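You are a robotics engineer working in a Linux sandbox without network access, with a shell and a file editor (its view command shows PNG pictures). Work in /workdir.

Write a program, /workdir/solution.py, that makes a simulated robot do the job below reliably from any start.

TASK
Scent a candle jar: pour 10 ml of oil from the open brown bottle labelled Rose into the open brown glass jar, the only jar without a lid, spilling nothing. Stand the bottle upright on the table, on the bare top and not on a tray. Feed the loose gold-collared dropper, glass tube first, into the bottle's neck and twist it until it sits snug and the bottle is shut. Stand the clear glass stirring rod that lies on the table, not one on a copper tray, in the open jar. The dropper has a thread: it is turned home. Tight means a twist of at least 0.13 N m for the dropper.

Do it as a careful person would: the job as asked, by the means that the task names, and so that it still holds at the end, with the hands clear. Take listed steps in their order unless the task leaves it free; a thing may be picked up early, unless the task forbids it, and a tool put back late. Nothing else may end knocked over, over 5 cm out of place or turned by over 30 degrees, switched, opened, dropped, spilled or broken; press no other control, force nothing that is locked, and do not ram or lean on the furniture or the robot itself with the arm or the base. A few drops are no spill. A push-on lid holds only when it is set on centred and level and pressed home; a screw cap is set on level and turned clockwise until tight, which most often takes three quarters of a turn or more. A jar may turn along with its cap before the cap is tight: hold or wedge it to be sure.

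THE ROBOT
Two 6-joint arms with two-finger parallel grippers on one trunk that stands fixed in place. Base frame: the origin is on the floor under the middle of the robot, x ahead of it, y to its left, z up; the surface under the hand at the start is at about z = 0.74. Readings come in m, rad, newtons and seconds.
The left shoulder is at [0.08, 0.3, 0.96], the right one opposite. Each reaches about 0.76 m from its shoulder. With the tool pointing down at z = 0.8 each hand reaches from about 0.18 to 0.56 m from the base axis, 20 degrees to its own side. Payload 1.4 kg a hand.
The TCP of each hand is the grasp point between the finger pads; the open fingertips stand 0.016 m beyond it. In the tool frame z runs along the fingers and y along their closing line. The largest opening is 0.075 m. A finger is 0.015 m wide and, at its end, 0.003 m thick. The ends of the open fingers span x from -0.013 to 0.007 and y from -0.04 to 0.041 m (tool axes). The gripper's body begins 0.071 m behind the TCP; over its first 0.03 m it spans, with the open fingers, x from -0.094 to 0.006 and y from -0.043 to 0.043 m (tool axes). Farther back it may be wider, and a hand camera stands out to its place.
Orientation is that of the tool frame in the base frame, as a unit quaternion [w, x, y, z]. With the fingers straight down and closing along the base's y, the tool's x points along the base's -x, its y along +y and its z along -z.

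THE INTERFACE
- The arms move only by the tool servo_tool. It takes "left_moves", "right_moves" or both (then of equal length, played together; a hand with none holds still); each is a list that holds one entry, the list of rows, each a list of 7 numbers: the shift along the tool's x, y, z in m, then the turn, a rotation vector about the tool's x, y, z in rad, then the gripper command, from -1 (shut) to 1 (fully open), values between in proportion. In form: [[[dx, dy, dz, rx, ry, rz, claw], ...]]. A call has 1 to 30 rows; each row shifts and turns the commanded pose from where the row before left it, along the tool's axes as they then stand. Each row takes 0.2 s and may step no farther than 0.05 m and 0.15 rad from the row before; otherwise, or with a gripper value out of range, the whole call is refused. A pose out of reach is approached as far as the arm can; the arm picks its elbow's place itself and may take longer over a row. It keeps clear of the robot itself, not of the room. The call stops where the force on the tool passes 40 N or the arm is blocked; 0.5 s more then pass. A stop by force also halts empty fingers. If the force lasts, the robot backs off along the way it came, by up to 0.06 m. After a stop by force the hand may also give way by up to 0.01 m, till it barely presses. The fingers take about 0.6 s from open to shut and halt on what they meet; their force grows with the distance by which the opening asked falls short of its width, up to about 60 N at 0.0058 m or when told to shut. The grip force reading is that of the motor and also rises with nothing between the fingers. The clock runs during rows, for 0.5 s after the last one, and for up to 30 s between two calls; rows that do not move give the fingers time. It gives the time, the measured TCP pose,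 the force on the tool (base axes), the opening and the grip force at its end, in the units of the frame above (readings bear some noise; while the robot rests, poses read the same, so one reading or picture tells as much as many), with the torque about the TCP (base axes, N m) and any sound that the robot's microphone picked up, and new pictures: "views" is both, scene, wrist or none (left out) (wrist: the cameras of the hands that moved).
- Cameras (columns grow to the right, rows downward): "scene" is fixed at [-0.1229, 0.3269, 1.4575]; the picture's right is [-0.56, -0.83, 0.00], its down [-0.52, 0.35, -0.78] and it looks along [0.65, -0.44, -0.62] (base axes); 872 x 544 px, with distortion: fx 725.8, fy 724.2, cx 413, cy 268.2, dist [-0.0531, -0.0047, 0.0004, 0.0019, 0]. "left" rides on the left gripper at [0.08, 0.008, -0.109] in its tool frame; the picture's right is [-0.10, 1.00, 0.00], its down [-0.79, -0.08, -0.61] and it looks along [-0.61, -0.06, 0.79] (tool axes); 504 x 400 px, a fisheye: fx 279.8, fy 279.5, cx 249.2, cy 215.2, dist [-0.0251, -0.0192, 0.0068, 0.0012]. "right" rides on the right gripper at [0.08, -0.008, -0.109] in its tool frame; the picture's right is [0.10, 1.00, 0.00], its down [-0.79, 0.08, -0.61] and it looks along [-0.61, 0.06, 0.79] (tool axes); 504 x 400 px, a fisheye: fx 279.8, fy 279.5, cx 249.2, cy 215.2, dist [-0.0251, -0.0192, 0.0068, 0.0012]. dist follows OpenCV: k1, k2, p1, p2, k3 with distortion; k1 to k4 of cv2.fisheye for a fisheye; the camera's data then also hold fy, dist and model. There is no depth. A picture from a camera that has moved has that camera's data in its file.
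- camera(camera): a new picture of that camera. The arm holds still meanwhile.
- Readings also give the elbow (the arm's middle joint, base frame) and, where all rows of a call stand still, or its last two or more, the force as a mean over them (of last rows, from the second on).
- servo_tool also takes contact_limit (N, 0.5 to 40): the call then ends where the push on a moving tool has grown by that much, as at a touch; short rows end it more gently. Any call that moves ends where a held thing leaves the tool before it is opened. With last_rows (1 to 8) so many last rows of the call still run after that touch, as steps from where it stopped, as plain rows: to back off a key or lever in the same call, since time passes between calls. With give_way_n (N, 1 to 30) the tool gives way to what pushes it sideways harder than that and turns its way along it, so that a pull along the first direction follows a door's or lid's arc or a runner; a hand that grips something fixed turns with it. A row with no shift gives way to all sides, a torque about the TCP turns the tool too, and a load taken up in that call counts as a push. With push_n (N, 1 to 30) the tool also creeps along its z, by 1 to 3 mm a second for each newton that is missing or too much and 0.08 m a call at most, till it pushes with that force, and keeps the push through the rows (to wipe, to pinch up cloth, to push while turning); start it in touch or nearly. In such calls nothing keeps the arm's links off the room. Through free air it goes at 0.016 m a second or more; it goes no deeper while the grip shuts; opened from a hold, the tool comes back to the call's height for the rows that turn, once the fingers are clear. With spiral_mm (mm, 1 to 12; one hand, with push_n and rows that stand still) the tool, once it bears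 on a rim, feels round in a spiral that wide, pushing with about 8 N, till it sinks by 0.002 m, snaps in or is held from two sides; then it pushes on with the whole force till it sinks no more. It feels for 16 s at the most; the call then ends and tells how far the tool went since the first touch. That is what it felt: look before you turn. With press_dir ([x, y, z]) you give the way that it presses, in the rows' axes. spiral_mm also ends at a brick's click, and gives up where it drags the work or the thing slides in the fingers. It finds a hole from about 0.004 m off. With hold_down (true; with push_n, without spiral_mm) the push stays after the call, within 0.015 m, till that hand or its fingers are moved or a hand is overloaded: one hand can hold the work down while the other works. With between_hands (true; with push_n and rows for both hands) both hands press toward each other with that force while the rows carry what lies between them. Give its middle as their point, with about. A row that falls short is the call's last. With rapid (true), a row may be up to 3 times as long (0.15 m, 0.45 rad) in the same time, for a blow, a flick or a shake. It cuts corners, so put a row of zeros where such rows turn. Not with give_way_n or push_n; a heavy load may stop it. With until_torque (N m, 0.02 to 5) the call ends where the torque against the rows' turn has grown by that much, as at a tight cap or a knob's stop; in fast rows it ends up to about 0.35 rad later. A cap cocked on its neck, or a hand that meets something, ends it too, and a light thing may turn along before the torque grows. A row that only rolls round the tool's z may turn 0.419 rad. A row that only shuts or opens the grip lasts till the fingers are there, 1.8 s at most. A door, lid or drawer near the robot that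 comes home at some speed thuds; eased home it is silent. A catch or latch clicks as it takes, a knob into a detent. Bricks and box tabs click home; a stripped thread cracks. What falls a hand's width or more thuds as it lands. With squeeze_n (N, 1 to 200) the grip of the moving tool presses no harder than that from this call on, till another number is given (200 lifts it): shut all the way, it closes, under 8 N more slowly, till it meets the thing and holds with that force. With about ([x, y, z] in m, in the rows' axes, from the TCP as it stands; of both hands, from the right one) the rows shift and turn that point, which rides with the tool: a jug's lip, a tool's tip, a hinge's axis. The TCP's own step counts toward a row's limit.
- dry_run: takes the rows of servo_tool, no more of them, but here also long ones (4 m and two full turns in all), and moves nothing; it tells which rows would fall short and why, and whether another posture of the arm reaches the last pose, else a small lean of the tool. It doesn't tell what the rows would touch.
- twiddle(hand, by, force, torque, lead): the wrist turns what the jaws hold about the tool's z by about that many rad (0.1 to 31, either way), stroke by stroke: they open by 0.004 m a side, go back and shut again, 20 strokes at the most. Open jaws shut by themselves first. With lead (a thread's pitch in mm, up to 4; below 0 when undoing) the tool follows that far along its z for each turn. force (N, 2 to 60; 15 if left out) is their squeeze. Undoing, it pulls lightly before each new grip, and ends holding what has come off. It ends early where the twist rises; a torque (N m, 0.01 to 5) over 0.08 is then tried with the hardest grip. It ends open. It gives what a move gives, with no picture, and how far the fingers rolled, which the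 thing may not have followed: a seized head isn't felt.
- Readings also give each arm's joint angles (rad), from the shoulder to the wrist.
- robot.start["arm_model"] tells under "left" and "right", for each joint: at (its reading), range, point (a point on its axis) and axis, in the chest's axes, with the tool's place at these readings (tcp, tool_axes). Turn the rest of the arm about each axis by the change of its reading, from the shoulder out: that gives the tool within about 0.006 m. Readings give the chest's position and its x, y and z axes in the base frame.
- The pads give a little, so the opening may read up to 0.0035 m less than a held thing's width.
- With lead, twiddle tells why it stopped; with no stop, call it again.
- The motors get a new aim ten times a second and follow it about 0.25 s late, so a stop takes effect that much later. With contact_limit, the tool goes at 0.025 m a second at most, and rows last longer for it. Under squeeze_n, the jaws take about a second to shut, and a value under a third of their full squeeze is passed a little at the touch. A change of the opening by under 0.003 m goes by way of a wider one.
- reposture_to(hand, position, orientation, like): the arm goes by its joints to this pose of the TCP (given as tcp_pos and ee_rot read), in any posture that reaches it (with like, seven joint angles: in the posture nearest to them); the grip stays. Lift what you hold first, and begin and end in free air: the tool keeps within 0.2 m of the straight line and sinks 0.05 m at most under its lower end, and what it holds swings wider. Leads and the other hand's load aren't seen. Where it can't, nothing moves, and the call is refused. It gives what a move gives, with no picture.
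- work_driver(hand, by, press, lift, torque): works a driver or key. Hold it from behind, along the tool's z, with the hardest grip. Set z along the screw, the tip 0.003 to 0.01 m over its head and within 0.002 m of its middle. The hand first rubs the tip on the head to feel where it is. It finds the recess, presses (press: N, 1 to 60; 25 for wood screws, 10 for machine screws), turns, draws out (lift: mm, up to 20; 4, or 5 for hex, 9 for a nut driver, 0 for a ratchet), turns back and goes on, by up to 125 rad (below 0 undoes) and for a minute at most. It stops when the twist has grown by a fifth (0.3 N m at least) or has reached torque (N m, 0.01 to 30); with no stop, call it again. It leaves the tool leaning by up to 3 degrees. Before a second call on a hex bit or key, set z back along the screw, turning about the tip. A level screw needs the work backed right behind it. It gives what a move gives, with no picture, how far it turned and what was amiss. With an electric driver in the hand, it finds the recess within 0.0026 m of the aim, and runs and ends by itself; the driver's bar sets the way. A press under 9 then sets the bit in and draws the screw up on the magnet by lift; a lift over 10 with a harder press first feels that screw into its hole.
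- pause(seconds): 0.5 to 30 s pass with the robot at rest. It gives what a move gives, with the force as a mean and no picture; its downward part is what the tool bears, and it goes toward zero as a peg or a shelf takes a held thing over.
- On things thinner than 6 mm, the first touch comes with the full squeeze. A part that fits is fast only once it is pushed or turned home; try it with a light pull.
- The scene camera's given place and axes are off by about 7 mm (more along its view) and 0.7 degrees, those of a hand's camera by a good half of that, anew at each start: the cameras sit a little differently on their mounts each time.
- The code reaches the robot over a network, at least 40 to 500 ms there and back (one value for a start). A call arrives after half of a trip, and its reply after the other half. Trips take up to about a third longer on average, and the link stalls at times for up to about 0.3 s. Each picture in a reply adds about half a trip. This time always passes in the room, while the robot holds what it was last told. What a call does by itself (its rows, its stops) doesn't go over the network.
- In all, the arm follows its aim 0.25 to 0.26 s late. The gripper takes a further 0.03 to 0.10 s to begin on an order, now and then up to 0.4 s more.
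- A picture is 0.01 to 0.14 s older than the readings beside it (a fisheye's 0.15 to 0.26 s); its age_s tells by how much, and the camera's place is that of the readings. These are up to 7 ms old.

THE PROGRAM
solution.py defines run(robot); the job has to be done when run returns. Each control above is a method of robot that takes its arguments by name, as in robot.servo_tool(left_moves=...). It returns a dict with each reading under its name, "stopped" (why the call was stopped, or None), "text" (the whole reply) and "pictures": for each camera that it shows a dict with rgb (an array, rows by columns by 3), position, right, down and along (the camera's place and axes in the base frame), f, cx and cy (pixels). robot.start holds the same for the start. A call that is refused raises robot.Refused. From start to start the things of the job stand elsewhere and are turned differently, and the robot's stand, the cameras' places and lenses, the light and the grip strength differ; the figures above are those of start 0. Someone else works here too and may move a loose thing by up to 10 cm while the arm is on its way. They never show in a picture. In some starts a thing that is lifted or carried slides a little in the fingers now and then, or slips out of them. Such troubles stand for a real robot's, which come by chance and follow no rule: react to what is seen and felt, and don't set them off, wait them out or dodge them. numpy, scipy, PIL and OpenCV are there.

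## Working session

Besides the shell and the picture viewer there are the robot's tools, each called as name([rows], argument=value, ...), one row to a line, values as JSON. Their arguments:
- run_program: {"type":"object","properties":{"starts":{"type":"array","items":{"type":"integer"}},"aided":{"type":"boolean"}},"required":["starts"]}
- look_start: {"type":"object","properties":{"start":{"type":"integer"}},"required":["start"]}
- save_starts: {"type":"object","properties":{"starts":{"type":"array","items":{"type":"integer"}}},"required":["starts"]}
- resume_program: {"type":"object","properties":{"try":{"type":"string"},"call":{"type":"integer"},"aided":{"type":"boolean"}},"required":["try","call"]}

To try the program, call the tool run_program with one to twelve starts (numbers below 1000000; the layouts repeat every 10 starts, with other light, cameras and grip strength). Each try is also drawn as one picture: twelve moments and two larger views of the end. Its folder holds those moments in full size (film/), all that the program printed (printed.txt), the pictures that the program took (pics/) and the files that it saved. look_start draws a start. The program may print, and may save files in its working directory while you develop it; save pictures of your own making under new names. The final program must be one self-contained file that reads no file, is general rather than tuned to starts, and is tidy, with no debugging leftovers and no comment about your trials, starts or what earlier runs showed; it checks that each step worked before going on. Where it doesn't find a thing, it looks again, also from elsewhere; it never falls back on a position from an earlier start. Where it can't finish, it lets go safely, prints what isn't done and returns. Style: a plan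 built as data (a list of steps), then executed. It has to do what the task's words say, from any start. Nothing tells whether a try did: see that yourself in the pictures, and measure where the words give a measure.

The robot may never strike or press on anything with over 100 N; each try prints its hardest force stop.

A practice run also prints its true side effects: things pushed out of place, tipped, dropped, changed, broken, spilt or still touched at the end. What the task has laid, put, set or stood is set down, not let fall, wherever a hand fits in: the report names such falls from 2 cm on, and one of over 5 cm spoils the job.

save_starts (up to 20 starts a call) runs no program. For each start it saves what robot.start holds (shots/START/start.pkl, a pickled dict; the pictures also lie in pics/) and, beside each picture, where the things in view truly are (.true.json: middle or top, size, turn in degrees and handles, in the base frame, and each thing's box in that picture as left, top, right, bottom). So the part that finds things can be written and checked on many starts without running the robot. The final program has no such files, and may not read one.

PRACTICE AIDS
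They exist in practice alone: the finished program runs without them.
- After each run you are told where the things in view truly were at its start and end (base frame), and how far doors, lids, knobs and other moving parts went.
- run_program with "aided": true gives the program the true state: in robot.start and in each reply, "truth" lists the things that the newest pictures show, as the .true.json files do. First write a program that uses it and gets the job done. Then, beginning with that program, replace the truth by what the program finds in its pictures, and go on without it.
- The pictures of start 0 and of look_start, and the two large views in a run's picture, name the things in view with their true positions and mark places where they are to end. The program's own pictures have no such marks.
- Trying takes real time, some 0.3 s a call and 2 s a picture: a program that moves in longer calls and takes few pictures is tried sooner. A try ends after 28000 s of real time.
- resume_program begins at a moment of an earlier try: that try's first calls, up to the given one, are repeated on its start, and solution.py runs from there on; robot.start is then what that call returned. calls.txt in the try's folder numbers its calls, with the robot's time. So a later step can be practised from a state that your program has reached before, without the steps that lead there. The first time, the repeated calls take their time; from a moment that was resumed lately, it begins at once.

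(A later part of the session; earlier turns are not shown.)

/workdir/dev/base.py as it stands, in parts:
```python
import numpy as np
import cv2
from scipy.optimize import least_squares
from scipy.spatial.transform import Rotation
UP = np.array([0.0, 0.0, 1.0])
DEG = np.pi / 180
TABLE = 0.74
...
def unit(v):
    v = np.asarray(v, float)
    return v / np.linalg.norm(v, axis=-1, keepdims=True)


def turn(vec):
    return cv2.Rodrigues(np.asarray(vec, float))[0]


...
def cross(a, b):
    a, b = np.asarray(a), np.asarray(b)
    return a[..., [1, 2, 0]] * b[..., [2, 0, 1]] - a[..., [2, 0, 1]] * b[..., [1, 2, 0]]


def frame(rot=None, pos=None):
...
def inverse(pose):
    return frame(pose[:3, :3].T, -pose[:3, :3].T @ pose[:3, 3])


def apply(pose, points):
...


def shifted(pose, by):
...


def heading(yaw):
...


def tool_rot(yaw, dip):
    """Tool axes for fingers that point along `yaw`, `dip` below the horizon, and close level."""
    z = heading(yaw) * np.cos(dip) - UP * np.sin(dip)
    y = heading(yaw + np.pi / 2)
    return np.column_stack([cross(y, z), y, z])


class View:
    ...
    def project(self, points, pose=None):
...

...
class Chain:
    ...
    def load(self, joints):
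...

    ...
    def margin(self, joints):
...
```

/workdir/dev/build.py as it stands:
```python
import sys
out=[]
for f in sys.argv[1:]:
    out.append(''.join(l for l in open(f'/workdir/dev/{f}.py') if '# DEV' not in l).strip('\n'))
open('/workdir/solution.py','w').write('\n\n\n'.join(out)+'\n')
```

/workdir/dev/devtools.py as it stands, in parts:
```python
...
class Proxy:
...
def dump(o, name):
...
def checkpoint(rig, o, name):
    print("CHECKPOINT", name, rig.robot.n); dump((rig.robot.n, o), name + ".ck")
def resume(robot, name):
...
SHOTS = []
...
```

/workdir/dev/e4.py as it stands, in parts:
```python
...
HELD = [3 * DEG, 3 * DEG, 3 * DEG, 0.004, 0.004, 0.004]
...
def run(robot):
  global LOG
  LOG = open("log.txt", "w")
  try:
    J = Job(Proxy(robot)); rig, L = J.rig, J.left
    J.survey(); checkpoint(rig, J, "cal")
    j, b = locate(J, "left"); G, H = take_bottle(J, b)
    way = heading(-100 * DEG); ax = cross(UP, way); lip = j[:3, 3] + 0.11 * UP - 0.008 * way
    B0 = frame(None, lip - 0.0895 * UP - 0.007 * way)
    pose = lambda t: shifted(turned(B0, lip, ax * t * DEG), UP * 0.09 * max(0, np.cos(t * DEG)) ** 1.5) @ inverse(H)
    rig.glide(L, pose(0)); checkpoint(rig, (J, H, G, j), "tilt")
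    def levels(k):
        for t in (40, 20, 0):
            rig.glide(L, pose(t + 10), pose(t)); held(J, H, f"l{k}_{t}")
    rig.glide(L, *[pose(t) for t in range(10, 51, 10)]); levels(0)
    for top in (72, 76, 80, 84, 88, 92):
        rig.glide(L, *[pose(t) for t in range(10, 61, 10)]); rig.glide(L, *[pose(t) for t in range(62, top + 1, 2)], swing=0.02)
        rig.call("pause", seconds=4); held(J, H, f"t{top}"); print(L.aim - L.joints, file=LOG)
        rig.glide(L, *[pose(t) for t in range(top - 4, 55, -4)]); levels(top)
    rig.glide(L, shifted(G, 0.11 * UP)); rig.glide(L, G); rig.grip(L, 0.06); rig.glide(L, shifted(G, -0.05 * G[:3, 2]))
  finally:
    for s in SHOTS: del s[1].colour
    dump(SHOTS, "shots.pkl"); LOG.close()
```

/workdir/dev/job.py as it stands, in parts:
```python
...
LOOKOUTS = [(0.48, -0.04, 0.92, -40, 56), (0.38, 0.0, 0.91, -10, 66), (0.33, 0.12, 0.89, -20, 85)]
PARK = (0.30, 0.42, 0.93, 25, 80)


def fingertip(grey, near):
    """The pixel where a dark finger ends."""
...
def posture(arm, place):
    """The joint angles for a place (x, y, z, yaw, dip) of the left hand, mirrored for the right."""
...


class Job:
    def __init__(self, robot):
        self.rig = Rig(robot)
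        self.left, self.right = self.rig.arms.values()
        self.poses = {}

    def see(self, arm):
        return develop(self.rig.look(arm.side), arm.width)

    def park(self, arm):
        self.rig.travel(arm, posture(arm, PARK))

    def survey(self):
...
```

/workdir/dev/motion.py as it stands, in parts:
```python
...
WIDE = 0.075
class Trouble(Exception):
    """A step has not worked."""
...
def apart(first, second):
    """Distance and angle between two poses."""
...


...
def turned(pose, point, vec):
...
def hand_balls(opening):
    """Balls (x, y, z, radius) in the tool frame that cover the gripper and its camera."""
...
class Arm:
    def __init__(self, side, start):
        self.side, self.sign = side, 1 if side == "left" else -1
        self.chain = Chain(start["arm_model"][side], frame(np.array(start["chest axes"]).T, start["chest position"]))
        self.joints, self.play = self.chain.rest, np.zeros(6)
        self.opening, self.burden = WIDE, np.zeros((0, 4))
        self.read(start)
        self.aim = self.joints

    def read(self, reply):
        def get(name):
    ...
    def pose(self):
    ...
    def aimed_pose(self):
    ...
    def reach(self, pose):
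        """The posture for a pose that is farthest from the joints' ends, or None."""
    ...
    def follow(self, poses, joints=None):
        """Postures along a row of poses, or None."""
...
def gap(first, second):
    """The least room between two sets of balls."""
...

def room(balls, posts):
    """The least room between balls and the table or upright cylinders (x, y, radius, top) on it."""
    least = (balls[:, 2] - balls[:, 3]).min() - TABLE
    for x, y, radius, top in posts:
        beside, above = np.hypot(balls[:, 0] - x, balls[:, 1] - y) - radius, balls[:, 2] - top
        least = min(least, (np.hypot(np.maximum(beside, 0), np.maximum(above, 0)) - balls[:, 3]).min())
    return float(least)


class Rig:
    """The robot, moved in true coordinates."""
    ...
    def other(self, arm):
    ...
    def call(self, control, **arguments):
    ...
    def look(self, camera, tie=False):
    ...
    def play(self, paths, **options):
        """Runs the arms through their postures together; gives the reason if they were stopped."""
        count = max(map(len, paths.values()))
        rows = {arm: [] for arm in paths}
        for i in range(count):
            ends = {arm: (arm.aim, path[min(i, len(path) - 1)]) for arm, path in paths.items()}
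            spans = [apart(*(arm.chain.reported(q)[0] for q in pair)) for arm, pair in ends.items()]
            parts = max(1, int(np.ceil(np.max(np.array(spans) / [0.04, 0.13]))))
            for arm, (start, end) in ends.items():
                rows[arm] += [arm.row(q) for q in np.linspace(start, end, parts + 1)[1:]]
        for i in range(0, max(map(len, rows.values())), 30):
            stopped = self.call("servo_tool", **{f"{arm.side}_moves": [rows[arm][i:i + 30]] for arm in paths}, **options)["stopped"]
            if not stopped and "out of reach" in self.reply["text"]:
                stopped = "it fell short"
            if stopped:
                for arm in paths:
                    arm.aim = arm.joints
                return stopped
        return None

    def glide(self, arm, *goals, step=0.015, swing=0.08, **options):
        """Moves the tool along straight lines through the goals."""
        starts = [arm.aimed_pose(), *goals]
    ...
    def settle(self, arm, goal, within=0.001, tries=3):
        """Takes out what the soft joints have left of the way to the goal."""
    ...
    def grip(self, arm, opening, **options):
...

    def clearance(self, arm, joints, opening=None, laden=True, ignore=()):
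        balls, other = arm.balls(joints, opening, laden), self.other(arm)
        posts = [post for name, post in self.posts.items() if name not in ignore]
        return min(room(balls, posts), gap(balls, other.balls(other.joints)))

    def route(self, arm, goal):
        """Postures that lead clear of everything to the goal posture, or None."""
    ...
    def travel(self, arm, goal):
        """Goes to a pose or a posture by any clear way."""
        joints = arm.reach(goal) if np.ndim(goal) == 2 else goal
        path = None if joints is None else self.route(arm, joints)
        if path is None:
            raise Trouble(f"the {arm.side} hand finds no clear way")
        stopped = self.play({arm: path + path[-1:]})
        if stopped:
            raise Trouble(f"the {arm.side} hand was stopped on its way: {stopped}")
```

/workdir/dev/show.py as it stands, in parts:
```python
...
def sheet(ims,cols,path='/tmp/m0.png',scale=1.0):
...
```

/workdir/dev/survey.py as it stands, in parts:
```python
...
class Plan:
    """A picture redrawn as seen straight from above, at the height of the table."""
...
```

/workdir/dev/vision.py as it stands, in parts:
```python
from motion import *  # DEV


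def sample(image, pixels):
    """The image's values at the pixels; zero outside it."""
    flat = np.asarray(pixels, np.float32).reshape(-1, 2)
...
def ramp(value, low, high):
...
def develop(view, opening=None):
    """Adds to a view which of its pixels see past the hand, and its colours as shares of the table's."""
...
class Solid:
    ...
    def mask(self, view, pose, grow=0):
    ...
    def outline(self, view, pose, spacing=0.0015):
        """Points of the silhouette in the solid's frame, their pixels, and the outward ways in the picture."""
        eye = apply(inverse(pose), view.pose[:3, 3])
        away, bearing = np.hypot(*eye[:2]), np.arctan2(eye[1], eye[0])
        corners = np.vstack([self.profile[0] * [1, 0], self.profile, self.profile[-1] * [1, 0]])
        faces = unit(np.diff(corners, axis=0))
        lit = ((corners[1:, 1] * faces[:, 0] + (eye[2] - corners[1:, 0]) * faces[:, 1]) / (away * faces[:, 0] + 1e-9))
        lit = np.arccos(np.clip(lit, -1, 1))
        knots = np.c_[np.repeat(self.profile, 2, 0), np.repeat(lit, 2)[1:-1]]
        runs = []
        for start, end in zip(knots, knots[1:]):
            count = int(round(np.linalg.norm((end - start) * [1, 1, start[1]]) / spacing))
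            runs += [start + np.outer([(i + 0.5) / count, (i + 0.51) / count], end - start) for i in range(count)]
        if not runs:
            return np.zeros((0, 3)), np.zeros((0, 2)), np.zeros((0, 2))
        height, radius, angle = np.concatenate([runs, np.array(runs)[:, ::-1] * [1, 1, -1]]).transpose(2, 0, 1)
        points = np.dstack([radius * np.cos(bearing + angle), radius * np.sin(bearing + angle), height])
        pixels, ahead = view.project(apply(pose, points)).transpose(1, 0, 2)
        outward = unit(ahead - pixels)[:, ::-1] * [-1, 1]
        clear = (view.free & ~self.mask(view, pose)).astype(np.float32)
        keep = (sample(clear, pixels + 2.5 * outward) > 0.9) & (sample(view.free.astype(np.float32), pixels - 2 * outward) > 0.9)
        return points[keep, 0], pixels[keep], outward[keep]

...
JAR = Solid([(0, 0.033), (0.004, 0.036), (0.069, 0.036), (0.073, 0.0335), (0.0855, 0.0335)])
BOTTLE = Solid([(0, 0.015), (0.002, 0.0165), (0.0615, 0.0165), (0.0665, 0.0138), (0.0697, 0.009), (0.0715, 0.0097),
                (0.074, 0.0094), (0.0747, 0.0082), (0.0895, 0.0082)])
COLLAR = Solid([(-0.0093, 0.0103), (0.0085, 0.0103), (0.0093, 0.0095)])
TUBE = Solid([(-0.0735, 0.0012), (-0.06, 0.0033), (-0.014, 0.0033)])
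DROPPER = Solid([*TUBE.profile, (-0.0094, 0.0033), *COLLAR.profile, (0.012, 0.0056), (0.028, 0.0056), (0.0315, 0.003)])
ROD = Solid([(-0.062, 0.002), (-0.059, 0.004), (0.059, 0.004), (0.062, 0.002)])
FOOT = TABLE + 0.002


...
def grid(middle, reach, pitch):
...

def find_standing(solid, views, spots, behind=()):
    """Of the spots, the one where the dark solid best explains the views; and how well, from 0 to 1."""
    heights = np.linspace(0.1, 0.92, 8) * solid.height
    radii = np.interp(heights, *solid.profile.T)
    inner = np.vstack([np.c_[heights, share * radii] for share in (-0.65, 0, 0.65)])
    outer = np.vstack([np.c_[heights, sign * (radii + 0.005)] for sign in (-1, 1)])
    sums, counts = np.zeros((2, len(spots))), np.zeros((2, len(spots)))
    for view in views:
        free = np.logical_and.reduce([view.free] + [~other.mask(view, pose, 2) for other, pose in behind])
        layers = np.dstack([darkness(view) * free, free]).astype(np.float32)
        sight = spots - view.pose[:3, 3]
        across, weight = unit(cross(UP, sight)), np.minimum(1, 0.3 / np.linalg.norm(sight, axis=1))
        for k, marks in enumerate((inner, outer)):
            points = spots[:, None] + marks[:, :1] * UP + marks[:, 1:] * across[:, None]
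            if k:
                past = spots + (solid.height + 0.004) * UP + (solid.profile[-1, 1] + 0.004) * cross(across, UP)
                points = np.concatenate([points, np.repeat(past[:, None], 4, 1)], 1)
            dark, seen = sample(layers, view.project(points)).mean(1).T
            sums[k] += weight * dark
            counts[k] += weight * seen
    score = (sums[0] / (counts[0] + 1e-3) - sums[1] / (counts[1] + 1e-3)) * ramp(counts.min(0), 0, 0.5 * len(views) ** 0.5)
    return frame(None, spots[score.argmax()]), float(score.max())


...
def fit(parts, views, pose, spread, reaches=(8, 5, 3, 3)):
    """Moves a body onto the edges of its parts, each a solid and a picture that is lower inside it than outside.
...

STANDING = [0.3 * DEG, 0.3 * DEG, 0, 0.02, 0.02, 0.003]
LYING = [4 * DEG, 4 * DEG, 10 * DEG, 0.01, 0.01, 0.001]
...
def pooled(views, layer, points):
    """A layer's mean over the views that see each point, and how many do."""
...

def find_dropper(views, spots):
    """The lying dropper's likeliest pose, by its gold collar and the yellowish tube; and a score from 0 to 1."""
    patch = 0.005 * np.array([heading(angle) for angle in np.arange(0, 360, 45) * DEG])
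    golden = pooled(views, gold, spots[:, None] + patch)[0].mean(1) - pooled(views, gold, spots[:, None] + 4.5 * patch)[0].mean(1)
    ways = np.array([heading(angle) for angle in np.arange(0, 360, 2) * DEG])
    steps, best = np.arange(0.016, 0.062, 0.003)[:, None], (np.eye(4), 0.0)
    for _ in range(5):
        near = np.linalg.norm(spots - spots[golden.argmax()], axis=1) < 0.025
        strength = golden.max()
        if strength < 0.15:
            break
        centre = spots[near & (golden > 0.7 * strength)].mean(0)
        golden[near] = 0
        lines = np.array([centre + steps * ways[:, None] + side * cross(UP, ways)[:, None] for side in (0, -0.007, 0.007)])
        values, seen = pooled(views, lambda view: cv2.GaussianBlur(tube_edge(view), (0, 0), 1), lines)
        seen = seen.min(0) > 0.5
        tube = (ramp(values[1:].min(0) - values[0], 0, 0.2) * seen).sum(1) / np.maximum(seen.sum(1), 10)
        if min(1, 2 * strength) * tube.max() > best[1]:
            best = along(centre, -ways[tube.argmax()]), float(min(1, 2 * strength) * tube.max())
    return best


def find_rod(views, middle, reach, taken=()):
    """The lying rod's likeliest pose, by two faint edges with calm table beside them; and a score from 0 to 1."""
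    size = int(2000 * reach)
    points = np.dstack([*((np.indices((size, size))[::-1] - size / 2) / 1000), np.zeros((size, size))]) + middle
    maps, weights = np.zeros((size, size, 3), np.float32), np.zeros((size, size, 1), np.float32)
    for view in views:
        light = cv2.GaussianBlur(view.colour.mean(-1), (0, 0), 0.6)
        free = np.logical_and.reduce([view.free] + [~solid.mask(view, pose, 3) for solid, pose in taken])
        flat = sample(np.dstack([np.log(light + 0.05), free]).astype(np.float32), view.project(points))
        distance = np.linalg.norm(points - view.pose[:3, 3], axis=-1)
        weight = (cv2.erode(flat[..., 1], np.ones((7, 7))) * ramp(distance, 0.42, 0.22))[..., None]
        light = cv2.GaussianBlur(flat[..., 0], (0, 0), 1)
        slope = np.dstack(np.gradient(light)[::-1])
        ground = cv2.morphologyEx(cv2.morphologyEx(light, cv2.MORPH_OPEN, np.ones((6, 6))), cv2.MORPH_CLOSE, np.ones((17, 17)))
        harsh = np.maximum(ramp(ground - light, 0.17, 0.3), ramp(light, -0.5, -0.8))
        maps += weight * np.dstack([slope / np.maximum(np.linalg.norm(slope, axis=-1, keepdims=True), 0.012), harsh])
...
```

```bash
cd /workdir/dev; export OMP_NUM_THREADS=1; python3 - <<'E'
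s=open('vision.py').read()
s=s.replace('''def find_standing(solid, views, spots, behind=()):
    """Of the spots, the one where the dark solid best explains the views; and how well, from 0 to 1."""
    heights = np.linspace(0.1, 0.92, 8) * solid.height
''','''def find_standing(solid, views, middle, reach, taken):
    """Where a standing dark solid best explains the views; and a score from 0 to 1."""
    spots, heights = grid(middle, reach, 0.005), np.linspace(0.1, 0.92, 8) * solid.height
''').replace("for other, pose in behind]","for other, pose in taken]")
s=s.replace('''def find_dropper(views, spots):''','''def find_dropper(solid, views, middle, reach, taken):''').replace('''    patch = 0.005 * np.array([heading''','''    spots = grid(middle, reach, 0.004)
    patch = 0.005 * np.array([heading''')
s=s.replace("def find_rod(views, middle, reach, taken=()):","def find_rod(solid, views, middle, reach, taken):").replace("[~solid.mask(view, pose, 3) for solid, pose in taken]","[~other.mask(view, pose, 3) for other, pose in taken]")
s+='''

Kind = namedtuple("Kind", "solid parts search rest spread least")
KINDS = {
    "jar": Kind(JAR, [(JAR, dark_edge)], find_standing, FOOT, STANDING, 0.4),
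    "bottle": Kind(BOTTLE, [(BOTTLE, dark_edge)], find_standing, FOOT, STANDING, 0.35),
    "dropper": Kind(DROPPER, [(COLLAR, blueness), (TUBE, tube_edge)], find_dropper, TABLE + 0.0103, LYING, 0.3),
    "rod": Kind(ROD, [(ROD, rod_edge)], find_rod, TABLE + 0.004, LYING, 0.2),
}


def bare_room(views, points):
    """For a square grid of points on the table, how far each is from anything but bare table top."""
    def marked(view):
        colour = cv2.GaussianBlur(view.colour, (0, 0), 1.5)
        light = colour.mean(-1)
        rough = cv2.morphologyEx(np.log(light + 0.05), cv2.MORPH_GRADIENT, np.ones((3, 3)))
        return (np.ptp(colour, axis=-1) > 0.2 * light) | (light < 0.5) | (rough > 0.12)

    share, seen = pooled(views, marked, points)
    pitch = np.linalg.norm(points[0, 1] - points[0, 0])
    return pitch * cv2.distanceTransform(((share < 0.5) & (seen > 0.5)).astype(np.uint8), cv2.DIST_L2, 5)


def label_bearing(views, pose):
    """Which way the standing bottle's white label faces."""
    ways = np.array([heading(angle) for angle in np.arange(0, 360, 10) * DEG])
    points = pose[:3, 3] + BOTTLE.radius * ways + np.linspace(0.022, 0.04, 7)[:, None, None] * UP
    votes = np.zeros(len(ways))
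    for view in views:
        white = sample(((ramp(view.colour.mean(-1), 0.25, 0.5) - 0.4) * view.free).astype(np.float32), view.project(points))
        votes += white.mean(0) * ramp(ways @ unit(view.pose[:3, 3] - pose[:3, 3]), 0.15, 0.4)
    return 10 * DEG * ((ways @ ways.T > np.cos(75 * DEG)) @ votes).argmax()
'''
open('vision.py','w').write(s)
s=open('base.py').read()
s=s.replace("import numpy as np\nimport cv2\n","from collections import namedtuple\nfrom itertools import product\n\nimport cv2\nimport numpy as np\n")
s=s.replace('''def tool_rot(''','''def bearing(way):
    return np.arctan2(way[1], way[0])


def tool_rot(''')
open('base.py','w').write(s)
s=open('vision.py').read()
s=s.replace("away, bearing = np.hypot(*eye[:2]), np.arctan2(eye[1], eye[0])","away, facing = np.hypot(*eye[:2]), bearing(eye)").replace("(bearing + angle)","(facing + angle)")
open('vision.py','w').write(s)
E
python3 - <<'E'
from vt import *
ims=[]
for f in ['/tmp/006_start2.views','/tmp/006_start8.views','ck']:
    V=[develop(v,0.075) for v in (load(f) if f!='ck' else load('../runs/007_start0/cal.ck')[1].rig.survey.views)]
    r=bare_room([v for v in V if v.side],Plan.GRID[::2,::2]); ims.append(np.dstack([np.clip(r*4000,0,255),(r>0)*128,(r>0.035)*255]).astype(np.uint8)[::-1,::-1])
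    L=[v for v in V if v.side=='left'][-6:]; j=find_standing(JAR,L,[.48,.08,FOOT],0.25,[])[0]; b=fit([(BOTTLE,dark_edge)],L,find_standing(BOTTLE,L,[.48,.08,FOOT],0.25,[(JAR,j)])[0],STANDING)[0]; print(label_bearing(L,b)/DEG)
sheet(ims,3)
st=pickle.load(open('/workdir/shots/0/start.pkl','rb')); R=Arm('right',st); L=Arm('left',st)
for x in (0.24,0.28,0.32,0.36,0.40):
  o=[]
  for y in (-0.1,-0.04,0.02,0.08,0.14,0.2):
    def rng(A,dip,h,Y):
        ok=[t for t in Y if A.chain.margin(A.reach(frame(tool_rot(t*DEG,dip*DEG),[x,y,TABLE+h])))>0.12]; return (min(ok),max(ok)) if ok else None
    o.append(str(rng(R,20,0.085,range(-20,161,10)))+str(rng(L,30,0.04,range(-160,21,10))))
  print(x,' '.join(o).replace(', ',','))
E
```

```text
189.99999999999997
260.0
189.99999999999997
0.24 (-10,110)(-150,10) (-10,120)(-140,20) (-10,130)(-130,20) (-10,140)(-120,20) (-10,140)(-110,20) (0,140)(-90,20)
0.28 (-20,110)(-140,20) (-20,120)(-140,20) (-20,130)(-130,20) (-10,130)(-120,20) (-10,140)(-110,20) (0,140)(-90,20)
0.32 (-20,100)(-140,20) (-20,120)(-130,20) (-20,120)(-120,20) (-20,130)(-120,20) (-10,130)(-100,20) (-10,130)(-90,20)
0.36 (-20,100)(-130,20) (-20,110)(-130,20) (-20,120)(-120,20) (-20,130)(-110,20) (-20,130)(-100,20) (-10,120)(-90,20)
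0.4 (-20,100)(-130,20) (-20,110)(-130,20) (-20,120)(-120,20) (-20,120)(-110,20) (-20,120)(-100,20) (-10,120)(-90,20)
```

View /tmp/m0.png

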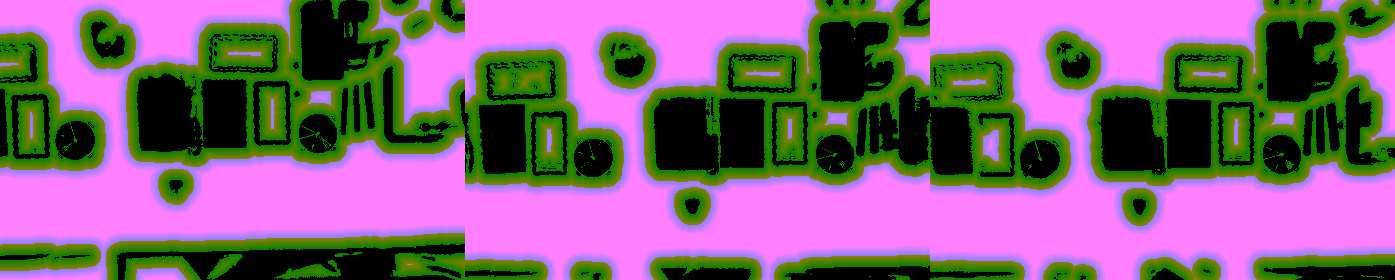

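```bash
cd /workdir/dev; export OMP_NUM_THREADS=1; python3 - <<'E'
s=open('motion.py').read()
s=s.replace('''                    arm.aim = arm.joints
                return stopped
        return None
''','''                    arm.aim = arm.joints
                if not {"contact_limit", "until_torque"} & set(options):
                    raise Trouble(f"a move was stopped: {stopped}")
                return stopped
        return None
''').replace('''gives the reason if they were stopped."""''','''gives the reason if a stop that was asked for ended it."""''')
s=s.replace('''        stopped = self.play({arm: path + path[-1:]})
        if stopped:
            raise Trouble(f"the {arm.side} hand was stopped on its way: {stopped}")
''','''        self.play({arm: path + path[-1:]})
''')
s=s.replace("posts = [post for name, post in self.posts.items() if name not in ignore]","posts = [post for name, posts in self.posts.items() if name not in ignore for post in posts]")
s=s.replace("self.opening, self.burden = WIDE, np.zeros((0, 4))","self.opening, self.holds, self.hold, self.burden = WIDE, None, None, np.zeros((0, 4))")
s=s.replace('''    least = (balls[:, 2] - balls[:, 3]).min() - TABLE
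''','''    least = (balls[:, 2] - balls[:, 3]).min() - floor
''').replace("def room(balls, posts):","def room(balls, posts, floor=TABLE):")
s=s.replace("def clearance(self, arm, joints, opening=None, laden=True, ignore=()):","def clearance(self, arm, joints, opening=None, laden=True, ignore=(), floor=TABLE):").replace("min(room(balls, posts), gap(balls, other.balls(other.joints)))","min(room(balls, posts, floor), gap(balls, other.balls(other.joints)) - 0.01)")
open('motion.py','w').write(s)
s=open('vision.py').read()
s=s.replace('''        return points[keep, 0]''','''        if view.pose[2, 3] < TABLE + 0.09:
            keep &= apply(pose, points[:, 0])[:, 2] > TRAY_RIM
        return points[keep, 0]''')
s=s.replace("from motion import *  # DEV\n","from motion import *  # DEV\n\nFOOT = TABLE + 0.0015\nTRAY_RIM = TABLE + 0.016\n").replace("FOOT = TABLE + 0.002\n","")
s=s.replace("STANDING = [0.3 * DEG, 0.3 * DEG, 0, 0.02, 0.02, 0.003]","STANDING = [0.1 * DEG, 0.1 * DEG, 0, 0.01, 0.01, 0.001]\nHELD = [3 * DEG] * 3 + [0.004] * 3")
open('vision.py','w').write(s)
s=open('job.py').read()
s=s.replace('''class Job:''','''def side_grasp(point, yaw, dip, short=0.0):
    return frame(tool_rot(yaw, dip), point - short * heading(yaw))


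def top_grasp(point, way, lean):
    """The grasp from above on something that lies along `way`, with the tool's x that way and the tips at the table."""
    rot = tool_rot(bearing(way) + np.pi, np.pi / 2 + lean)
    return frame(rot, point - rot[:, 2] * (TABLE + 0.017 - point[2]) / np.cos(lean))


def facing(arm, point):
    return bearing(point - arm.chain.points[0])


def inside_cells():
    """Millimetre cubes that fill the bottle."""
    cells = (np.indices((28, 28, 87)).reshape(3, -1).T + [-13.5, -13.5, 3]) / 1000
    return cells[np.hypot(cells[:, 0], cells[:, 1]) < np.interp(cells[:, 2], *BOTTLE.profile.T) - 0.003]


def tilt_that_keeps(ml):
    """The tilt at which the bottle stops running with this much left; the oil clings 0.004 m deep over its lip."""
    cells, tilts = inside_cells() - [0.002, 0, BOTTLE.height], np.arange(40, 120, 0.5) * DEG
    kept = [np.sum(cells @ [-np.sin(tilt), 0, np.cos(tilt)] < 0) / 1000 for tilt in tilts]
    return float(np.interp(-ml, -np.array(kept), tilts))


class Job:''')
s=s.replace('''        self.poses = {}

''','''        self.poses, self.views = {}, {}

''')
s+='''        self.bare = bare_room([view for view in survey.views if view.side], Plan.GRID[::2, ::2])
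        for name in KINDS:
            views = [view for view in survey.views if view.side == self.hand(name).side][-5:]
            self.locate(name, views, WORK_MIDDLE, 0.3)

    def hand(self, name):
        return self.left if name in ("jar", "bottle") else self.right

    def note(self, name, pose):
        """Records where a thing rests, as an obstacle too."""
        solid, self.poses[name] = KINDS[name].solid, pose
        if KINDS[name].search is find_standing:
            self.rig.posts[name] = [(*pose[:2, 3], solid.radius, pose[2, 3] + solid.height)]
        else:
            self.rig.posts[name] = [(x, y, radius + 0.002, z + radius) for x, y, z, radius in solid.balls(pose)]

    def locate(self, name, views, middle, reach):
        kind = KINDS[name]
        taken = [(KINDS[other].solid, self.poses[other]) for other in self.rig.posts if other != name]
        pose, score = kind.search(kind.solid, views, np.r_[middle[:2], kind.rest], reach, taken)
        pose, agreed = fit(kind.parts, views, pose, kind.spread) if score > kind.least else (pose, 0.0)
        log("locate", name, pose[:3, 3], pose[:3, 2], score, agreed)  # LOG
        if agreed > 0.3:
            self.note(name, pose)
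            self.views[name] = views
        return agreed > 0.3

    def peer(self, arm, point, swerve, distance=0.25, dip=68 * DEG):
        """Looks down at a point from one side; gives no view where the arm cannot get there."""
        rot = tool_rot(facing(arm, point) + swerve * DEG, dip)
        for back in distance + np.array([0, 0.04, 0.08]):
            joints = arm.reach(frame(rot, point - rot @ ([0.08, 0, -0.109] + back * unit([-0.25, 0, 1]))))
            if joints is not None and self.rig.clearance(arm, joints) > 0.02 and self.rig.route(arm, joints):
                self.rig.travel(arm, joints)
                return [self.see(arm)]
        return []

    def find(self, name, arm):
        """Looks for a thing afresh: near its last place, and failing that all over the table."""
        arm.opening = arm.opening if arm.holds else WIDE
        for swerves in ((-25, 20), (45, -5), (-50, 10), (30, -30)):
            if name in self.poses:
                point = self.poses[name][:3, 3]
                views = [view for swerve in swerves for view in self.peer(arm, point + 0.02 * UP, arm.sign * swerve)]
                if name == "bottle":
                    self.locate("jar", views, self.poses.get("jar", self.poses[name])[:3, 3], 0.13)
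                if views and self.locate(name, views, point, 0.19 if name == "rod" else 0.13):
                    if np.linalg.norm(self.poses[name][:3, 3] - point) < 0.04:
                        return self.poses[name]
                    continue
            spots = [WORK_MIDDLE + [x, y, 0] for x, y in ((-0.08, 0.14), (0.08, 0.1), (0.04, -0.1), (-0.1, -0.14), (-0.1, 0))]
            self.locate(name, [view for spot in spots for view in self.peer(arm, spot, swerves[1] / 2, 0.29)], WORK_MIDDLE, 0.34)
        raise Trouble(f"the {name} cannot be found")

    def confirm(self, name, arm):
        """Checks from where the hand stands that the thing has not been moved, and refines its pose."""
        kind, view = KINDS[name], self.see(arm)
        pose, agreed = fit(kind.parts, [view], self.poses[name], np.minimum(kind.spread, [1, 1, 1, 0.002, 0.002, 0.0003]))
        log("confirm", name, 1000 * (pose - self.poses[name])[:3, 3], agreed)  # LOG
        if agreed < 0.4 or apart(pose, self.poses[name])[0] > 0.008:
            raise Trouble(f"the {name} is not where it was")
        self.note(name, pose)
        return pose

    def regard(self, arm, views=None):
        """Finds how the held thing sits in the fingers now; gives its pose."""
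        kind, views = KINDS[arm.holds], views or [self.see(arm)]
        tool, best = views[0].tool, (None, 0.0)
        for swing, slide in product((0, 0.12, -0.12), (0, -0.006, 0.006, -0.012)):
            guess = tool @ frame(turn([0, swing, 0])) @ arm.hold @ frame(None, slide * UP)
            best = max(best, fit(kind.parts, views, guess, HELD), key=lambda found: found[1])
            if best[1] > 0.7:
                break
        log("regard", arm.holds, best[1], *([] if best[0] is None else [1000 * (inverse(tool) @ best[0] - arm.hold)[:3, 3], (inverse(tool) @ best[0] - arm.hold)[:3, 2] / DEG]))  # LOG
        if best[1] < 0.35:
            raise Trouble(f"the {arm.holds} cannot be made out in the hand")
        self.carry(arm, arm.holds, inverse(tool) @ best[0])
        return best[0]

    def carry(self, arm, name, hold):
        arm.holds, arm.hold, arm.burden = name, hold, KINDS[name].solid.balls(hold)
        self.rig.posts.pop(name, None)

    def let_go(self, arm, opening):
        self.note(arm.holds, arm.pose() @ arm.hold)
        arm.holds, arm.burden = None, np.zeros((0, 4))
        self.rig.grip(arm, min(opening, arm.width + 0.007))
        self.rig.grip(arm, opening)

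    def ease(self, arm, poses, opening=None, ignore=()):
        """How well the arm keeps off its joints' ends and off other things along the poses; below 0 it cannot go."""
        first = arm.reach(poses[0])
        path = None if first is None else arm.follow(poses, first)
        if path is None:
            return -1.0
        free = min(self.rig.clearance(arm, joints, opening, False, ignore, TABLE - 0.03) for joints in path)
        return min(min(map(arm.chain.margin, path)) / 0.3 - 0.15, (free - 0.004) / 0.016, 1.0)

    @staticmethod
    def choose(options, merit, what):
        """The first option that is good enough, or else the best one."""
        best, chosen = 0.0, None
        for option in options:
            value = merit(option)
            if value > best + 0.02:
                best, chosen = value, option
            if best > 0.7:
                break
        log("choose", what, best, chosen)  # LOG
        if chosen is None:
            raise Trouble(f"there is no way to {what}")
        return chosen

    def pick(self, name, grasp_on, back, opening, width):
        """Takes the thing up by the grasp that `grasp_on` gives for its pose, coming in from `back`."""
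        rig, arm = self.rig, self.hand(name)
        arm.opening = opening
        rig.travel(arm, shifted(grasp_on(self.poses[name]), back))
        grasp = grasp_on(self.confirm(name, arm))
        rig.glide(arm, shifted(grasp, 0.6 * back), grasp, step=0.008)
        rig.settle(arm, grasp)
        hold = inverse(arm.pose()) @ self.confirm(name, arm)
        hold[1, 3] += apply(inverse(hold), [0, 0, 0])[2] * -hold[1, 2] - hold[1, 3]
        if abs(rig.grip(arm, 0.0, squeeze_n=200) - width + 0.002) > 0.003:
            rig.grip(arm, opening)
            raise Trouble(f"the fingers have missed the {name}")
        log("picked", name, arm.width, 1000 * hold[:3, 3])  # LOG
        self.carry(arm, name, hold)
        rig.glide(arm, shifted(grasp, 0.03 * UP), step=0.005)
        self.regard(arm)

    def lower(self, arm, pose, opening, back):
        """Sets the held thing down in this pose, lets go and draws back."""
        goal = pose @ inverse(arm.hold)
        self.rig.glide(arm, shifted(goal, 0.006 * UP), step=0.008)
        self.rig.settle(arm, shifted(goal, 0.004 * UP))
        self.rig.settle(arm, shifted(goal, -0.0005 * UP), tries=2)
        self.let_go(arm, opening)
        self.rig.glide(arm, shifted(arm.aimed_pose(), back), step=0.008)

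    def room_at(self, point, but=None):
        """How far a point of the table is from everything on it."""
        row, column = np.round((point[:2] - Plan.CORNER) / (2 * Plan.PITCH)).astype(int)
        posts = [post for name, posts in self.rig.posts.items() if name != but for post in posts]
        return min([self.bare[row, column]] + [np.hypot(point[0] - x, point[1] - y) - radius for x, y, radius, _ in posts])

    def tipped(self, hold, yaw, swerve, tilt):
        """The tool's pose that tips the bottle with its lip over the jar, as low as it can be."""
        way, jar = heading(yaw + swerve), self.poses["jar"][:3, 3]
        lip = jar + (JAR.height + 0.018) * UP - 0.006 * way
        upright = frame(turn((yaw - bearing(inverse(hold)[:3, 2])) * UP), lip - BOTTLE.height * UP - 0.007 * way)
        pose = turned(upright, lip, cross(UP, way) * tilt) @ inverse(hold)
        pose = shifted(pose, 0.085 * max(np.cos(tilt), 0) ** 1.5 * UP)
        balls = np.vstack([hand_balls(2 * BOTTLE.radius), BOTTLE.balls(hold)])
        while room(np.c_[apply(pose, balls[:, :3]), balls[:, 3]], self.rig.posts["jar"]) < 0.009:
            pose = shifted(pose, 0.001 * UP)
        return pose

    def take_bottle(self):
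        arm = self.left
        if arm.holds:
            return
        self.park(self.right)
        bottle = self.find("bottle", arm)
        label, best = label_bearing(self.views["bottle"], bottle), facing(arm, bottle[:3, 3]) - 35 * DEG

        def grasp(yaw, pose):
            return side_grasp(pose[:3, 3] + 0.044 * UP, yaw, 35 * DEG)

        def back(yaw):
            return 0.025 * UP - 0.05 * heading(yaw)

        yaws = sorted(np.arange(-130, 70, 10) * DEG, key=lambda yaw: abs(yaw - best) + 5 * max(0, -np.cos(yaw - label) - 0.4))
        yaw = self.choose(yaws, lambda yaw: self.ease(arm, [shifted(grasp(yaw, bottle), back(yaw)), grasp(yaw, bottle)], 0.06, ["bottle"]),
                          "grasp the bottle")
        self.pick("bottle", lambda pose: grasp(yaw, pose), back(yaw), 0.06, 2 * BOTTLE.radius)

    def pour(self):
        rig, arm = self.rig, self.left
        best = facing(arm, self.poses["jar"][:3, 3])
        options = [(best + off * DEG, swerve * DEG) for off, swerve in product((-30, -40, -20, -50, -60, 0), (-50, -40, -60, -30, -75))]
        way = self.choose(options, lambda way: self.ease(arm, [self.tipped(arm.hold, *way, tilt * DEG) for tilt in range(0, 106, 15)], ignore=["jar"]),
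                          "tip the bottle over the jar")
        rig.glide(arm, shifted(arm.aimed_pose(), 0.085 * UP))
        rig.glide(arm, self.tipped(arm.hold, *way, 0))
        for left in (None, 12.5, 10):
            if left:
                tilt = tilt_that_keeps(left)
                tilts = np.r_[np.linspace(0, tilt - 0.2, 16), np.linspace(tilt - 0.18, tilt, 12)]
                rig.glide(arm, *[self.tipped(arm.hold, *way, t) for t in tilts], swing=0.12, step=0.02)
                rig.settle(arm, self.tipped(arm.hold, *way, tilt))
                rig.call("pause", seconds=8)
                log("tilt", tilt / DEG, np.arccos((arm.pose() @ arm.hold)[2, 2]) / DEG)  # LOG
                rig.glide(arm, *[self.tipped(arm.hold, *way, t) for t in np.linspace(tilt, 0, 18)], swing=0.12, step=0.02)
            rig.settle(arm, self.tipped(arm.hold, *way, 0))
            pose = self.regard(arm)
            mark("level", b=pose)  # LOG
            self.confirm("jar", arm)

    def stand_bottle(self):
        rig, arm = self.rig, self.left

        def cost(spot):
            near = sum(max(0, 0.11 - min(np.hypot(spot[0] - x, spot[1] - y) for x, y, _, _ in posts)) for posts in rig.posts.values())
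            return np.linalg.norm((spot - BEST_SPOT) * [1, 0.5, 0]) + near

        def placed(spot):
            yaw = self.holding_yaw(spot)
            return frame(turn((yaw - bearing(inverse(arm.hold)[:3, 2])) * UP), spot)

        def merit(spot):
            yaw, tool = self.holding_yaw(spot), placed(spot) @ inverse(arm.hold)
            twisting = [side_grasp(spot + 0.083 * UP, yaw + np.pi + off, 20 * DEG) for off in np.array([20, -20, -50]) * DEG]
            return min(self.ease(arm, [tool, shifted(tool, -0.04 * heading(yaw))], 0.06), self.ease(self.right, twisting))

        spots = sorted((spot for spot in grid(BEST_SPOT + [0.02, 0.04, 0], (0.08, 0.17), 0.02) if self.room_at(spot) > 0.045), key=cost)
        spot = self.choose(spots, merit, "stand the bottle on the bare table")
        above = shifted(placed(spot) @ inverse(arm.hold), 0.03 * UP)
        rig.glide(arm, shifted(above, 0.085 * UP), above)
        self.regard(arm)
        self.lower(arm, placed(spot), 0.06, 0.01 * UP - 0.05 * heading(self.holding_yaw(spot)))
        self.confirm("bottle", arm)

    def holding_yaw(self, spot):
        return (facing(self.left, spot) + facing(self.right, spot)) / 2 - 90 * DEG

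    def dropper_grasp(self, pose, lean=20 * DEG, sense=1):
        return top_grasp(apply(pose, [0, 0, 0.001]), -sense * pose[:3, 2], lean)

    def take_dropper(self):
        rig, arm, back = self.rig, self.right, 0.05 * UP
        if arm.holds:
            return
        self.park(self.left)

        def merit(grasp):
            return self.ease(arm, [shifted(grasp, back), grasp], 0.045, ["dropper"])

        dropper = self.find("dropper", arm)
        if merit(self.dropper_grasp(dropper)) < 0.3:
            how = self.choose(product(np.array([0, -15, 15, -30]) * DEG, (-1, 1)), lambda how: merit(self.dropper_grasp(dropper, *how)), "grasp the dropper")
            self.pick("dropper", lambda pose: self.dropper_grasp(pose, *how), back, 0.045, 2 * COLLAR.radius)
            places = []
            for spot, off in product(grid(np.r_[BEST_SPOT[:2] - [0, 0.1], KINDS["dropper"].rest], (0.07, 0.25), 0.02), (40, 70, 0, -40)):
                way = heading(facing(arm, spot) + off * DEG)
                if all(self.room_at(spot - reach * way) > 0.03 for reach in (-0.02, 0, 0.03, 0.06)):
                    places.append(frame(turn((bearing(way) - bearing(dropper[:3, 2])) * UP) @ dropper[:3, :3], spot))
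            places.sort(key=lambda place: np.dot(apart(place, dropper), [1, 0.03]))
            place = self.choose(places, lambda place: min(merit(place @ inverse(arm.hold)), merit(self.dropper_grasp(place))), "turn the dropper round")
            rig.travel(arm, shifted(place @ inverse(arm.hold), 0.04 * UP))
            self.lower(arm, place, 0.045, back)
            self.find("dropper", arm)
        self.pick("dropper", self.dropper_grasp, back, 0.045, 2 * COLLAR.radius)
'''
s=s.replace("PARK = (0.30, 0.42, 0.93, 25, 80)\n","PARK = (0.30, 0.42, 0.93, 25, 80)\nWORK_MIDDLE = np.array([0.42, 0.03, TABLE])\nBEST_SPOT = np.array([0.32, 0.0, TABLE])\n")
s=s.replace('''        self.rig.travel(arm, posture(arm, PARK))
''','''        if np.max(abs(arm.aim - posture(arm, PARK))) > 0.05:
            self.rig.travel(arm, posture(arm, PARK))
''')
s=s.replace('''        return develop(self.rig.look(arm.side), arm.width)
''','''        view = develop(self.rig.look(arm.side), arm.width)
        keep(self, view)  # LOG
        return view
''')
open('job.py','w').write(s)
E
cat > x.py <<'E'
ROBOT = []
MOVES = []
def fmt(a):
    if isinstance(a, np.ndarray): return np.array2string(a[:3, 2:].T if a.shape == (4, 4) else a, precision=1 if np.max(abs(a)) > 1.5 else 3).replace("\n", "")
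    if isinstance(a, (tuple, list)): return "(" + " ".join(map(fmt, a)) + ")"
    return "%.4g" % a if isinstance(a, (float, np.floating)) else str(a)
def log(*a):
    print(f"[{ROBOT[-1].n if ROBOT else 0}/{len(SHOTS) - 1}]", *map(fmt, a), file=LOG, flush=True)
def keep(J, v):
    import copy
    v = copy.copy(v); v.colour = v.free = None
    SHOTS.append(["", v, dict(J.rig.robot.truth), {"width": J.rig.arms[v.side].width, "poses": dict(J.poses), "hold": {s: (a.holds, a.hold, a.pose()) for s, a in J.rig.arms.items()}}])
def mark(tag, **extra):
    SHOTS[-1][0] = tag; SHOTS[-1][3].update(extra)
_pinit, _call = Proxy.__init__, Rig.call
def _pinit2(self, *a): _pinit(self, *a); ROBOT.append(self)
def _call2(self, control, **kw):
    r = _call(self, control, **kw)
    MOVES.append({s: (a.aim, a.joints, a.force, a.torque, a.width, a.opening, r[s + "_gripper_force"], r["time_s"], ROBOT[-1].n, a.pose()) for s, a in self.arms.items()}); return r
Proxy.__init__, Rig.call = _pinit2, _call2
def run(robot):
  global LOG
  LOG = open("log.txt", "w")
  try: main(robot)
  finally:
    dump(SHOTS, "shots.pkl"); dump(MOVES, "moves.pkl"); LOG.close()
E
cat > e7.py <<'E'
def main(robot):
    J = Job(Proxy(robot)); rig, L, R = J.rig, J.left, J.right
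    for step in ("survey", "take_bottle", "pour", "stand_bottle", "take_dropper"):
        getattr(J, step)(); checkpoint(rig, J, step)
E
python3 - <<'E'
s=open('/workdir/dev/devtools.py').read()
s=s.replace('''    print("CHECKPOINT", name, rig.robot.n); dump((rig.robot.n, o), name + ".ck")''','''    S = rig.survey; keep = S.plans, S.views, S.pairs
    if name != "survey": S.views, S.pairs = [], []
    S.plans = []; log("CHECKPOINT", name); dump((rig.robot.n, o), name + ".ck"); S.plans, S.views, S.pairs = keep''')
open('/workdir/dev/devtools.py','w').write(s)
E
python3 -c "
from devtools import *
print([(v,round(tilt_that_keeps(v)/DEG,1)) for v in (20,18.3,12.5,10,9)])"; python3 build.py base survey motion vision job devtools x e7
```

```text
[(20, 87.0), (18.3, 88.1), (12.5, 91.6), (10, 93.2), (9, 93.8)]
```

run_program(starts=[3], aided=true)

```text
start 3: the program crashed; ended at 175 s after 92 calls; force stops 0; side effects: drop rose/cap is still touched; picture: runs/011_start3/film.png
truly, at the start (base frame, m): dropper bottle middle [0.518, 0.032, 0.787], turned -64.0 degrees; candle jar middle [0.598, 0.045, 0.785], turned -50.0 degrees; white table top [0.58, -0.05, 0.74], turned -90.0 degrees; glass stirring rod middle [0.402, -0.117, 0.744], turned 79.0 degrees; scent wheel chart middle [0.518, 0.308, 0.74], its own corners [[0.581, 0.371, 0.74], [0.455, 0.371, 0.74], [0.455, 0.245, 0.74], [0.581, 0.245, 0.74]], 100% lying open; scent wheel chart middle [0.525, -0.417, 0.74], its own corners [[0.463, -0.353, 0.74], [0.461, -0.479, 0.741], [0.587, -0.481, 0.74], [0.589, -0.355, 0.74]], 100% lying open; fragrance sheet middle [0.589, -0.281, 0.74], its own corners [[0.695, -0.337, 0.74], [0.694, -0.223, 0.74], [0.482, -0.225, 0.74], [0.483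, -0.339, 0.74]], 100% lying open; fragrance sheet middle [0.56, 0.439, 0.74], its own corners [[0.667, 0.384, 0.74], [0.665, 0.498, 0.74], [0.453, 0.495, 0.74], [0.455, 0.381, 0.741]], 100% lying open; instruction card middle [0.59, -0.14, 0.74], turned -91.0 degrees; hold button middle [0.497, -0.054, 0.758], slid to -0.0 (shut 0.0, open 0.001); power button middle [0.487, -0.049, 0.758], slid to -0.0 (shut 0.0, open 0.001); unit button middle [0.497, -0.044, 0.758], slid to -0.0 (shut 0.0, open 0.001); pen middle [0.595, -0.498, 0.744], turned -4.0 degrees; probe thermometer middle [0.582, -0.046, 0.749], turned 2.0 degrees; dropper middle [0.404, 0.01, 0.751], turned -90.0 degrees; pen middle [0.603, -0.534, 0.744], turned 1.0 degrees
truly, at the end (base frame, m): dropper bottle middle [0.32, -0.013, 0.785], turned -125.0 degrees; candle jar middle [0.595, 0.038, 0.785], turned -47.0 degrees; white table top [0.58, -0.05, 0.74], turned -90.0 degrees; glass stirring rod middle [0.402, -0.117, 0.744], turned 79.0 degrees; dropper middle [0.239, -0.077, 0.761], turned -148.0 degrees; power button middle [0.487, -0.049, 0.758], slid to -0.0 (shut 0.0, open 0.001); unit button middle [0.497, -0.044, 0.758], slid to -0.0 (shut 0.0, open 0.001); hold button middle [0.497, -0.054, 0.758], slid to -0.0 (shut 0.0, open 0.001); probe thermometer middle [0.582, -0.046, 0.749], turned 2.0 degrees; wooden wick holder middle [0.579, 0.0, 0.743], turned 1.0 degrees; copper tray middle [0.583, 0.045, 0.747], turned -89.0 degrees; instruction card middle [0.59, -0.14, 0.74], turned -91.0 degrees; fragrance sheet middle [0.589, -0.281, 0.74], its own corners [[0.695, -0.337, 0.74], [0.694, -0.223, 0.74], [0.482, -0.225, 0.74], [0.483, -0.339, 0.74]], 100% lying open; round-headed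 scent strip middle [0.644, 0.028, 0.751], turned 43.0 degrees; round-headed scent strip middle [0.645, 0.028, 0.75], turned 46.0 degrees; round-headed scent strip middle [0.645, 0.025, 0.75], turned 41.0 degrees
truly, parts that move: hold button slides from 0 (shut) to 1 (open) mm: -0 at the start, -0 to -0 on the way, -0 at the end; power button slides from 0 (shut) to 1 (open) mm: -0 at the start, -0 to -0 on the way, -0 at the end; unit button slides from 0 (shut) to 1 (open) mm: -0 at the start, -0 to -0 on the way, -0 at the end; kitchen scale tare button slides from 0 (shut) to 2 (open) mm: -0 at the start, -0 to -0 on the way, -0 at the end
   note 92 ["right hand out of reach, approached as far as the arm can: row 1 (row 1: the arm would meet the robot's body; short by 0.005 m and 0.0 rad)"]
Traceback (most recent call last):
  File "solution.py", line 1306, in run
    try: main(robot)
         ~~~~^^^^^^^
  File "solution.py", line 1314, in main
    getattr(J, step)(); checkpoint(rig, J, step)
    ~~~~~~~~~~~~~~~~^^
  File "solution.py", line 1240, in take_dropper
    self.lower(arm, place, 0.045, back)
    ~~~~~~~~~~^^^^^^^^^^^^^^^^^^^^^^^^^
  File "solution.py", line 1126, in lower
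    self.rig.settle(arm, shifted(goal, -0.0005 * UP), tries=2)
    ~~~~~~~~~~~~~~~^^^^^^^^^^^^^^^^^^^^^^^^^^^^^^^^^^^^^^^^^^^
  File "solution.py", line 562, in settle
    self.play({arm: [np.clip(np.clip(aim, wanted - 0.04, wanted + 0.04), arm.chain.low, arm.chain.high)]})
    ~~~~~~~~~^^^^^^^^^^^^^^^^^^^^^^^^^^^^^^^^^^^^^^^^^^^^^^^^^^^^^^^^^^^^^^^^^^^^^^^^^^^^^^^^^^^^^^^^^^^^^
  File "solution.py", line 542, in play
    raise Trouble(f"a move was stopped: {stopped}")
<run_path>.Trouble: a move was stopped: it fell short
```

```bash
cd /workdir; cat runs/011_start3/log.txt
```

```text
[20/-1] locate jar [0.598 0.047 0.743] [-0.001  0.     1.   ] 0.6558 0.7393
[20/-1] locate bottle [0.518 0.034 0.743] [ 0. -0.  1.] 0.582 0.6762
[20/-1] locate dropper [0.4   0.017 0.75 ] [-1.    -0.007  0.002] 1 0.8574
[20/-1] locate rod [ 0.714 -0.032  0.746] [-0.997 -0.046  0.065] 0.4495 0.4676
[20/-1] CHECKPOINT survey
[24/1] locate jar [0.598 0.047 0.743] [0. 0. 1.] 0.6995 0.7625
[24/1] locate bottle [0.518 0.034 0.742] [ 0.    -0.001  1.   ] 0.5942 0.6493
[24/1] choose grasp the bottle 0.749 -0.5236
[26/2] confirm bottle [ 0.891 -1.174  0.087] 0.7903
[30/3] confirm bottle [0.294 0.348 0.043] 0.9104
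[31/3] picked bottle 0.0306 [35.6 -0.  25.2]
[33/4] regard bottle 0.8934 [-1.2   -0.893 -1.246] [ 1.3  0.5 -1.8]
[33/4] CHECKPOINT take_bottle
[33/4] choose tip the bottle over the jar 1 (-0.9636 -0.8727)
[38/5] regard bottle 0.877 [ 0.877  0.572 -1.342] [-0.887 -0.426  1.2  ]
[39/6] confirm jar [ 0.754 -1.2    0.072] 0.8182
[44/6] tilt 91.62 91.68
[49/7] regard bottle 0.9016 [ 0.051  0.1   -0.087] [-0.076 -0.097  0.106]
[50/8] confirm jar [-1.3 -3.2  0.2] 0.8152
[55/8] tilt 93.21 93.51
[60/9] regard bottle 0.9024 [ 0.059  0.05  -0.04 ] [-0.018 -0.038  0.025]
[61/10] confirm jar [-2.1 -3.  -0.1] 0.8242
[61/10] CHECKPOINT pour
[61/10] choose stand the bottle on the bare table 0.8498 [ 0.32 -0.01  0.74]
[63/11] regard bottle 0.9262 [ 0.118  0.066 -0.143] [-0.303 -0.292  0.431]
[71/12] confirm bottle [ 0.342 -0.804 -0.089] 0.9008
[71/12] CHECKPOINT stand_bottle
[76/14] locate dropper [0.402 0.018 0.75 ] [-1.     0.006 -0.029] 1 0.875
[76/14] choose grasp the dropper 0.7114 (0 -1)
[78/15] confirm dropper [ 0.217  1.438 -0.06 ] 0.8766
[83/16] confirm dropper [-0.22  -0.283 -0.113] 0.8354
[84/16] picked dropper 0.0202 [-1.  -0.   5.1]
[86/17] regard dropper 0.713 [-1.9  0.4  4. ] [ 0.001 -0.283  0.228]
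[86/17] choose turn the dropper round 0.8016 [[-0.541  0.84  -0.029] [ 0.25  -0.05   0.75 ]]
```

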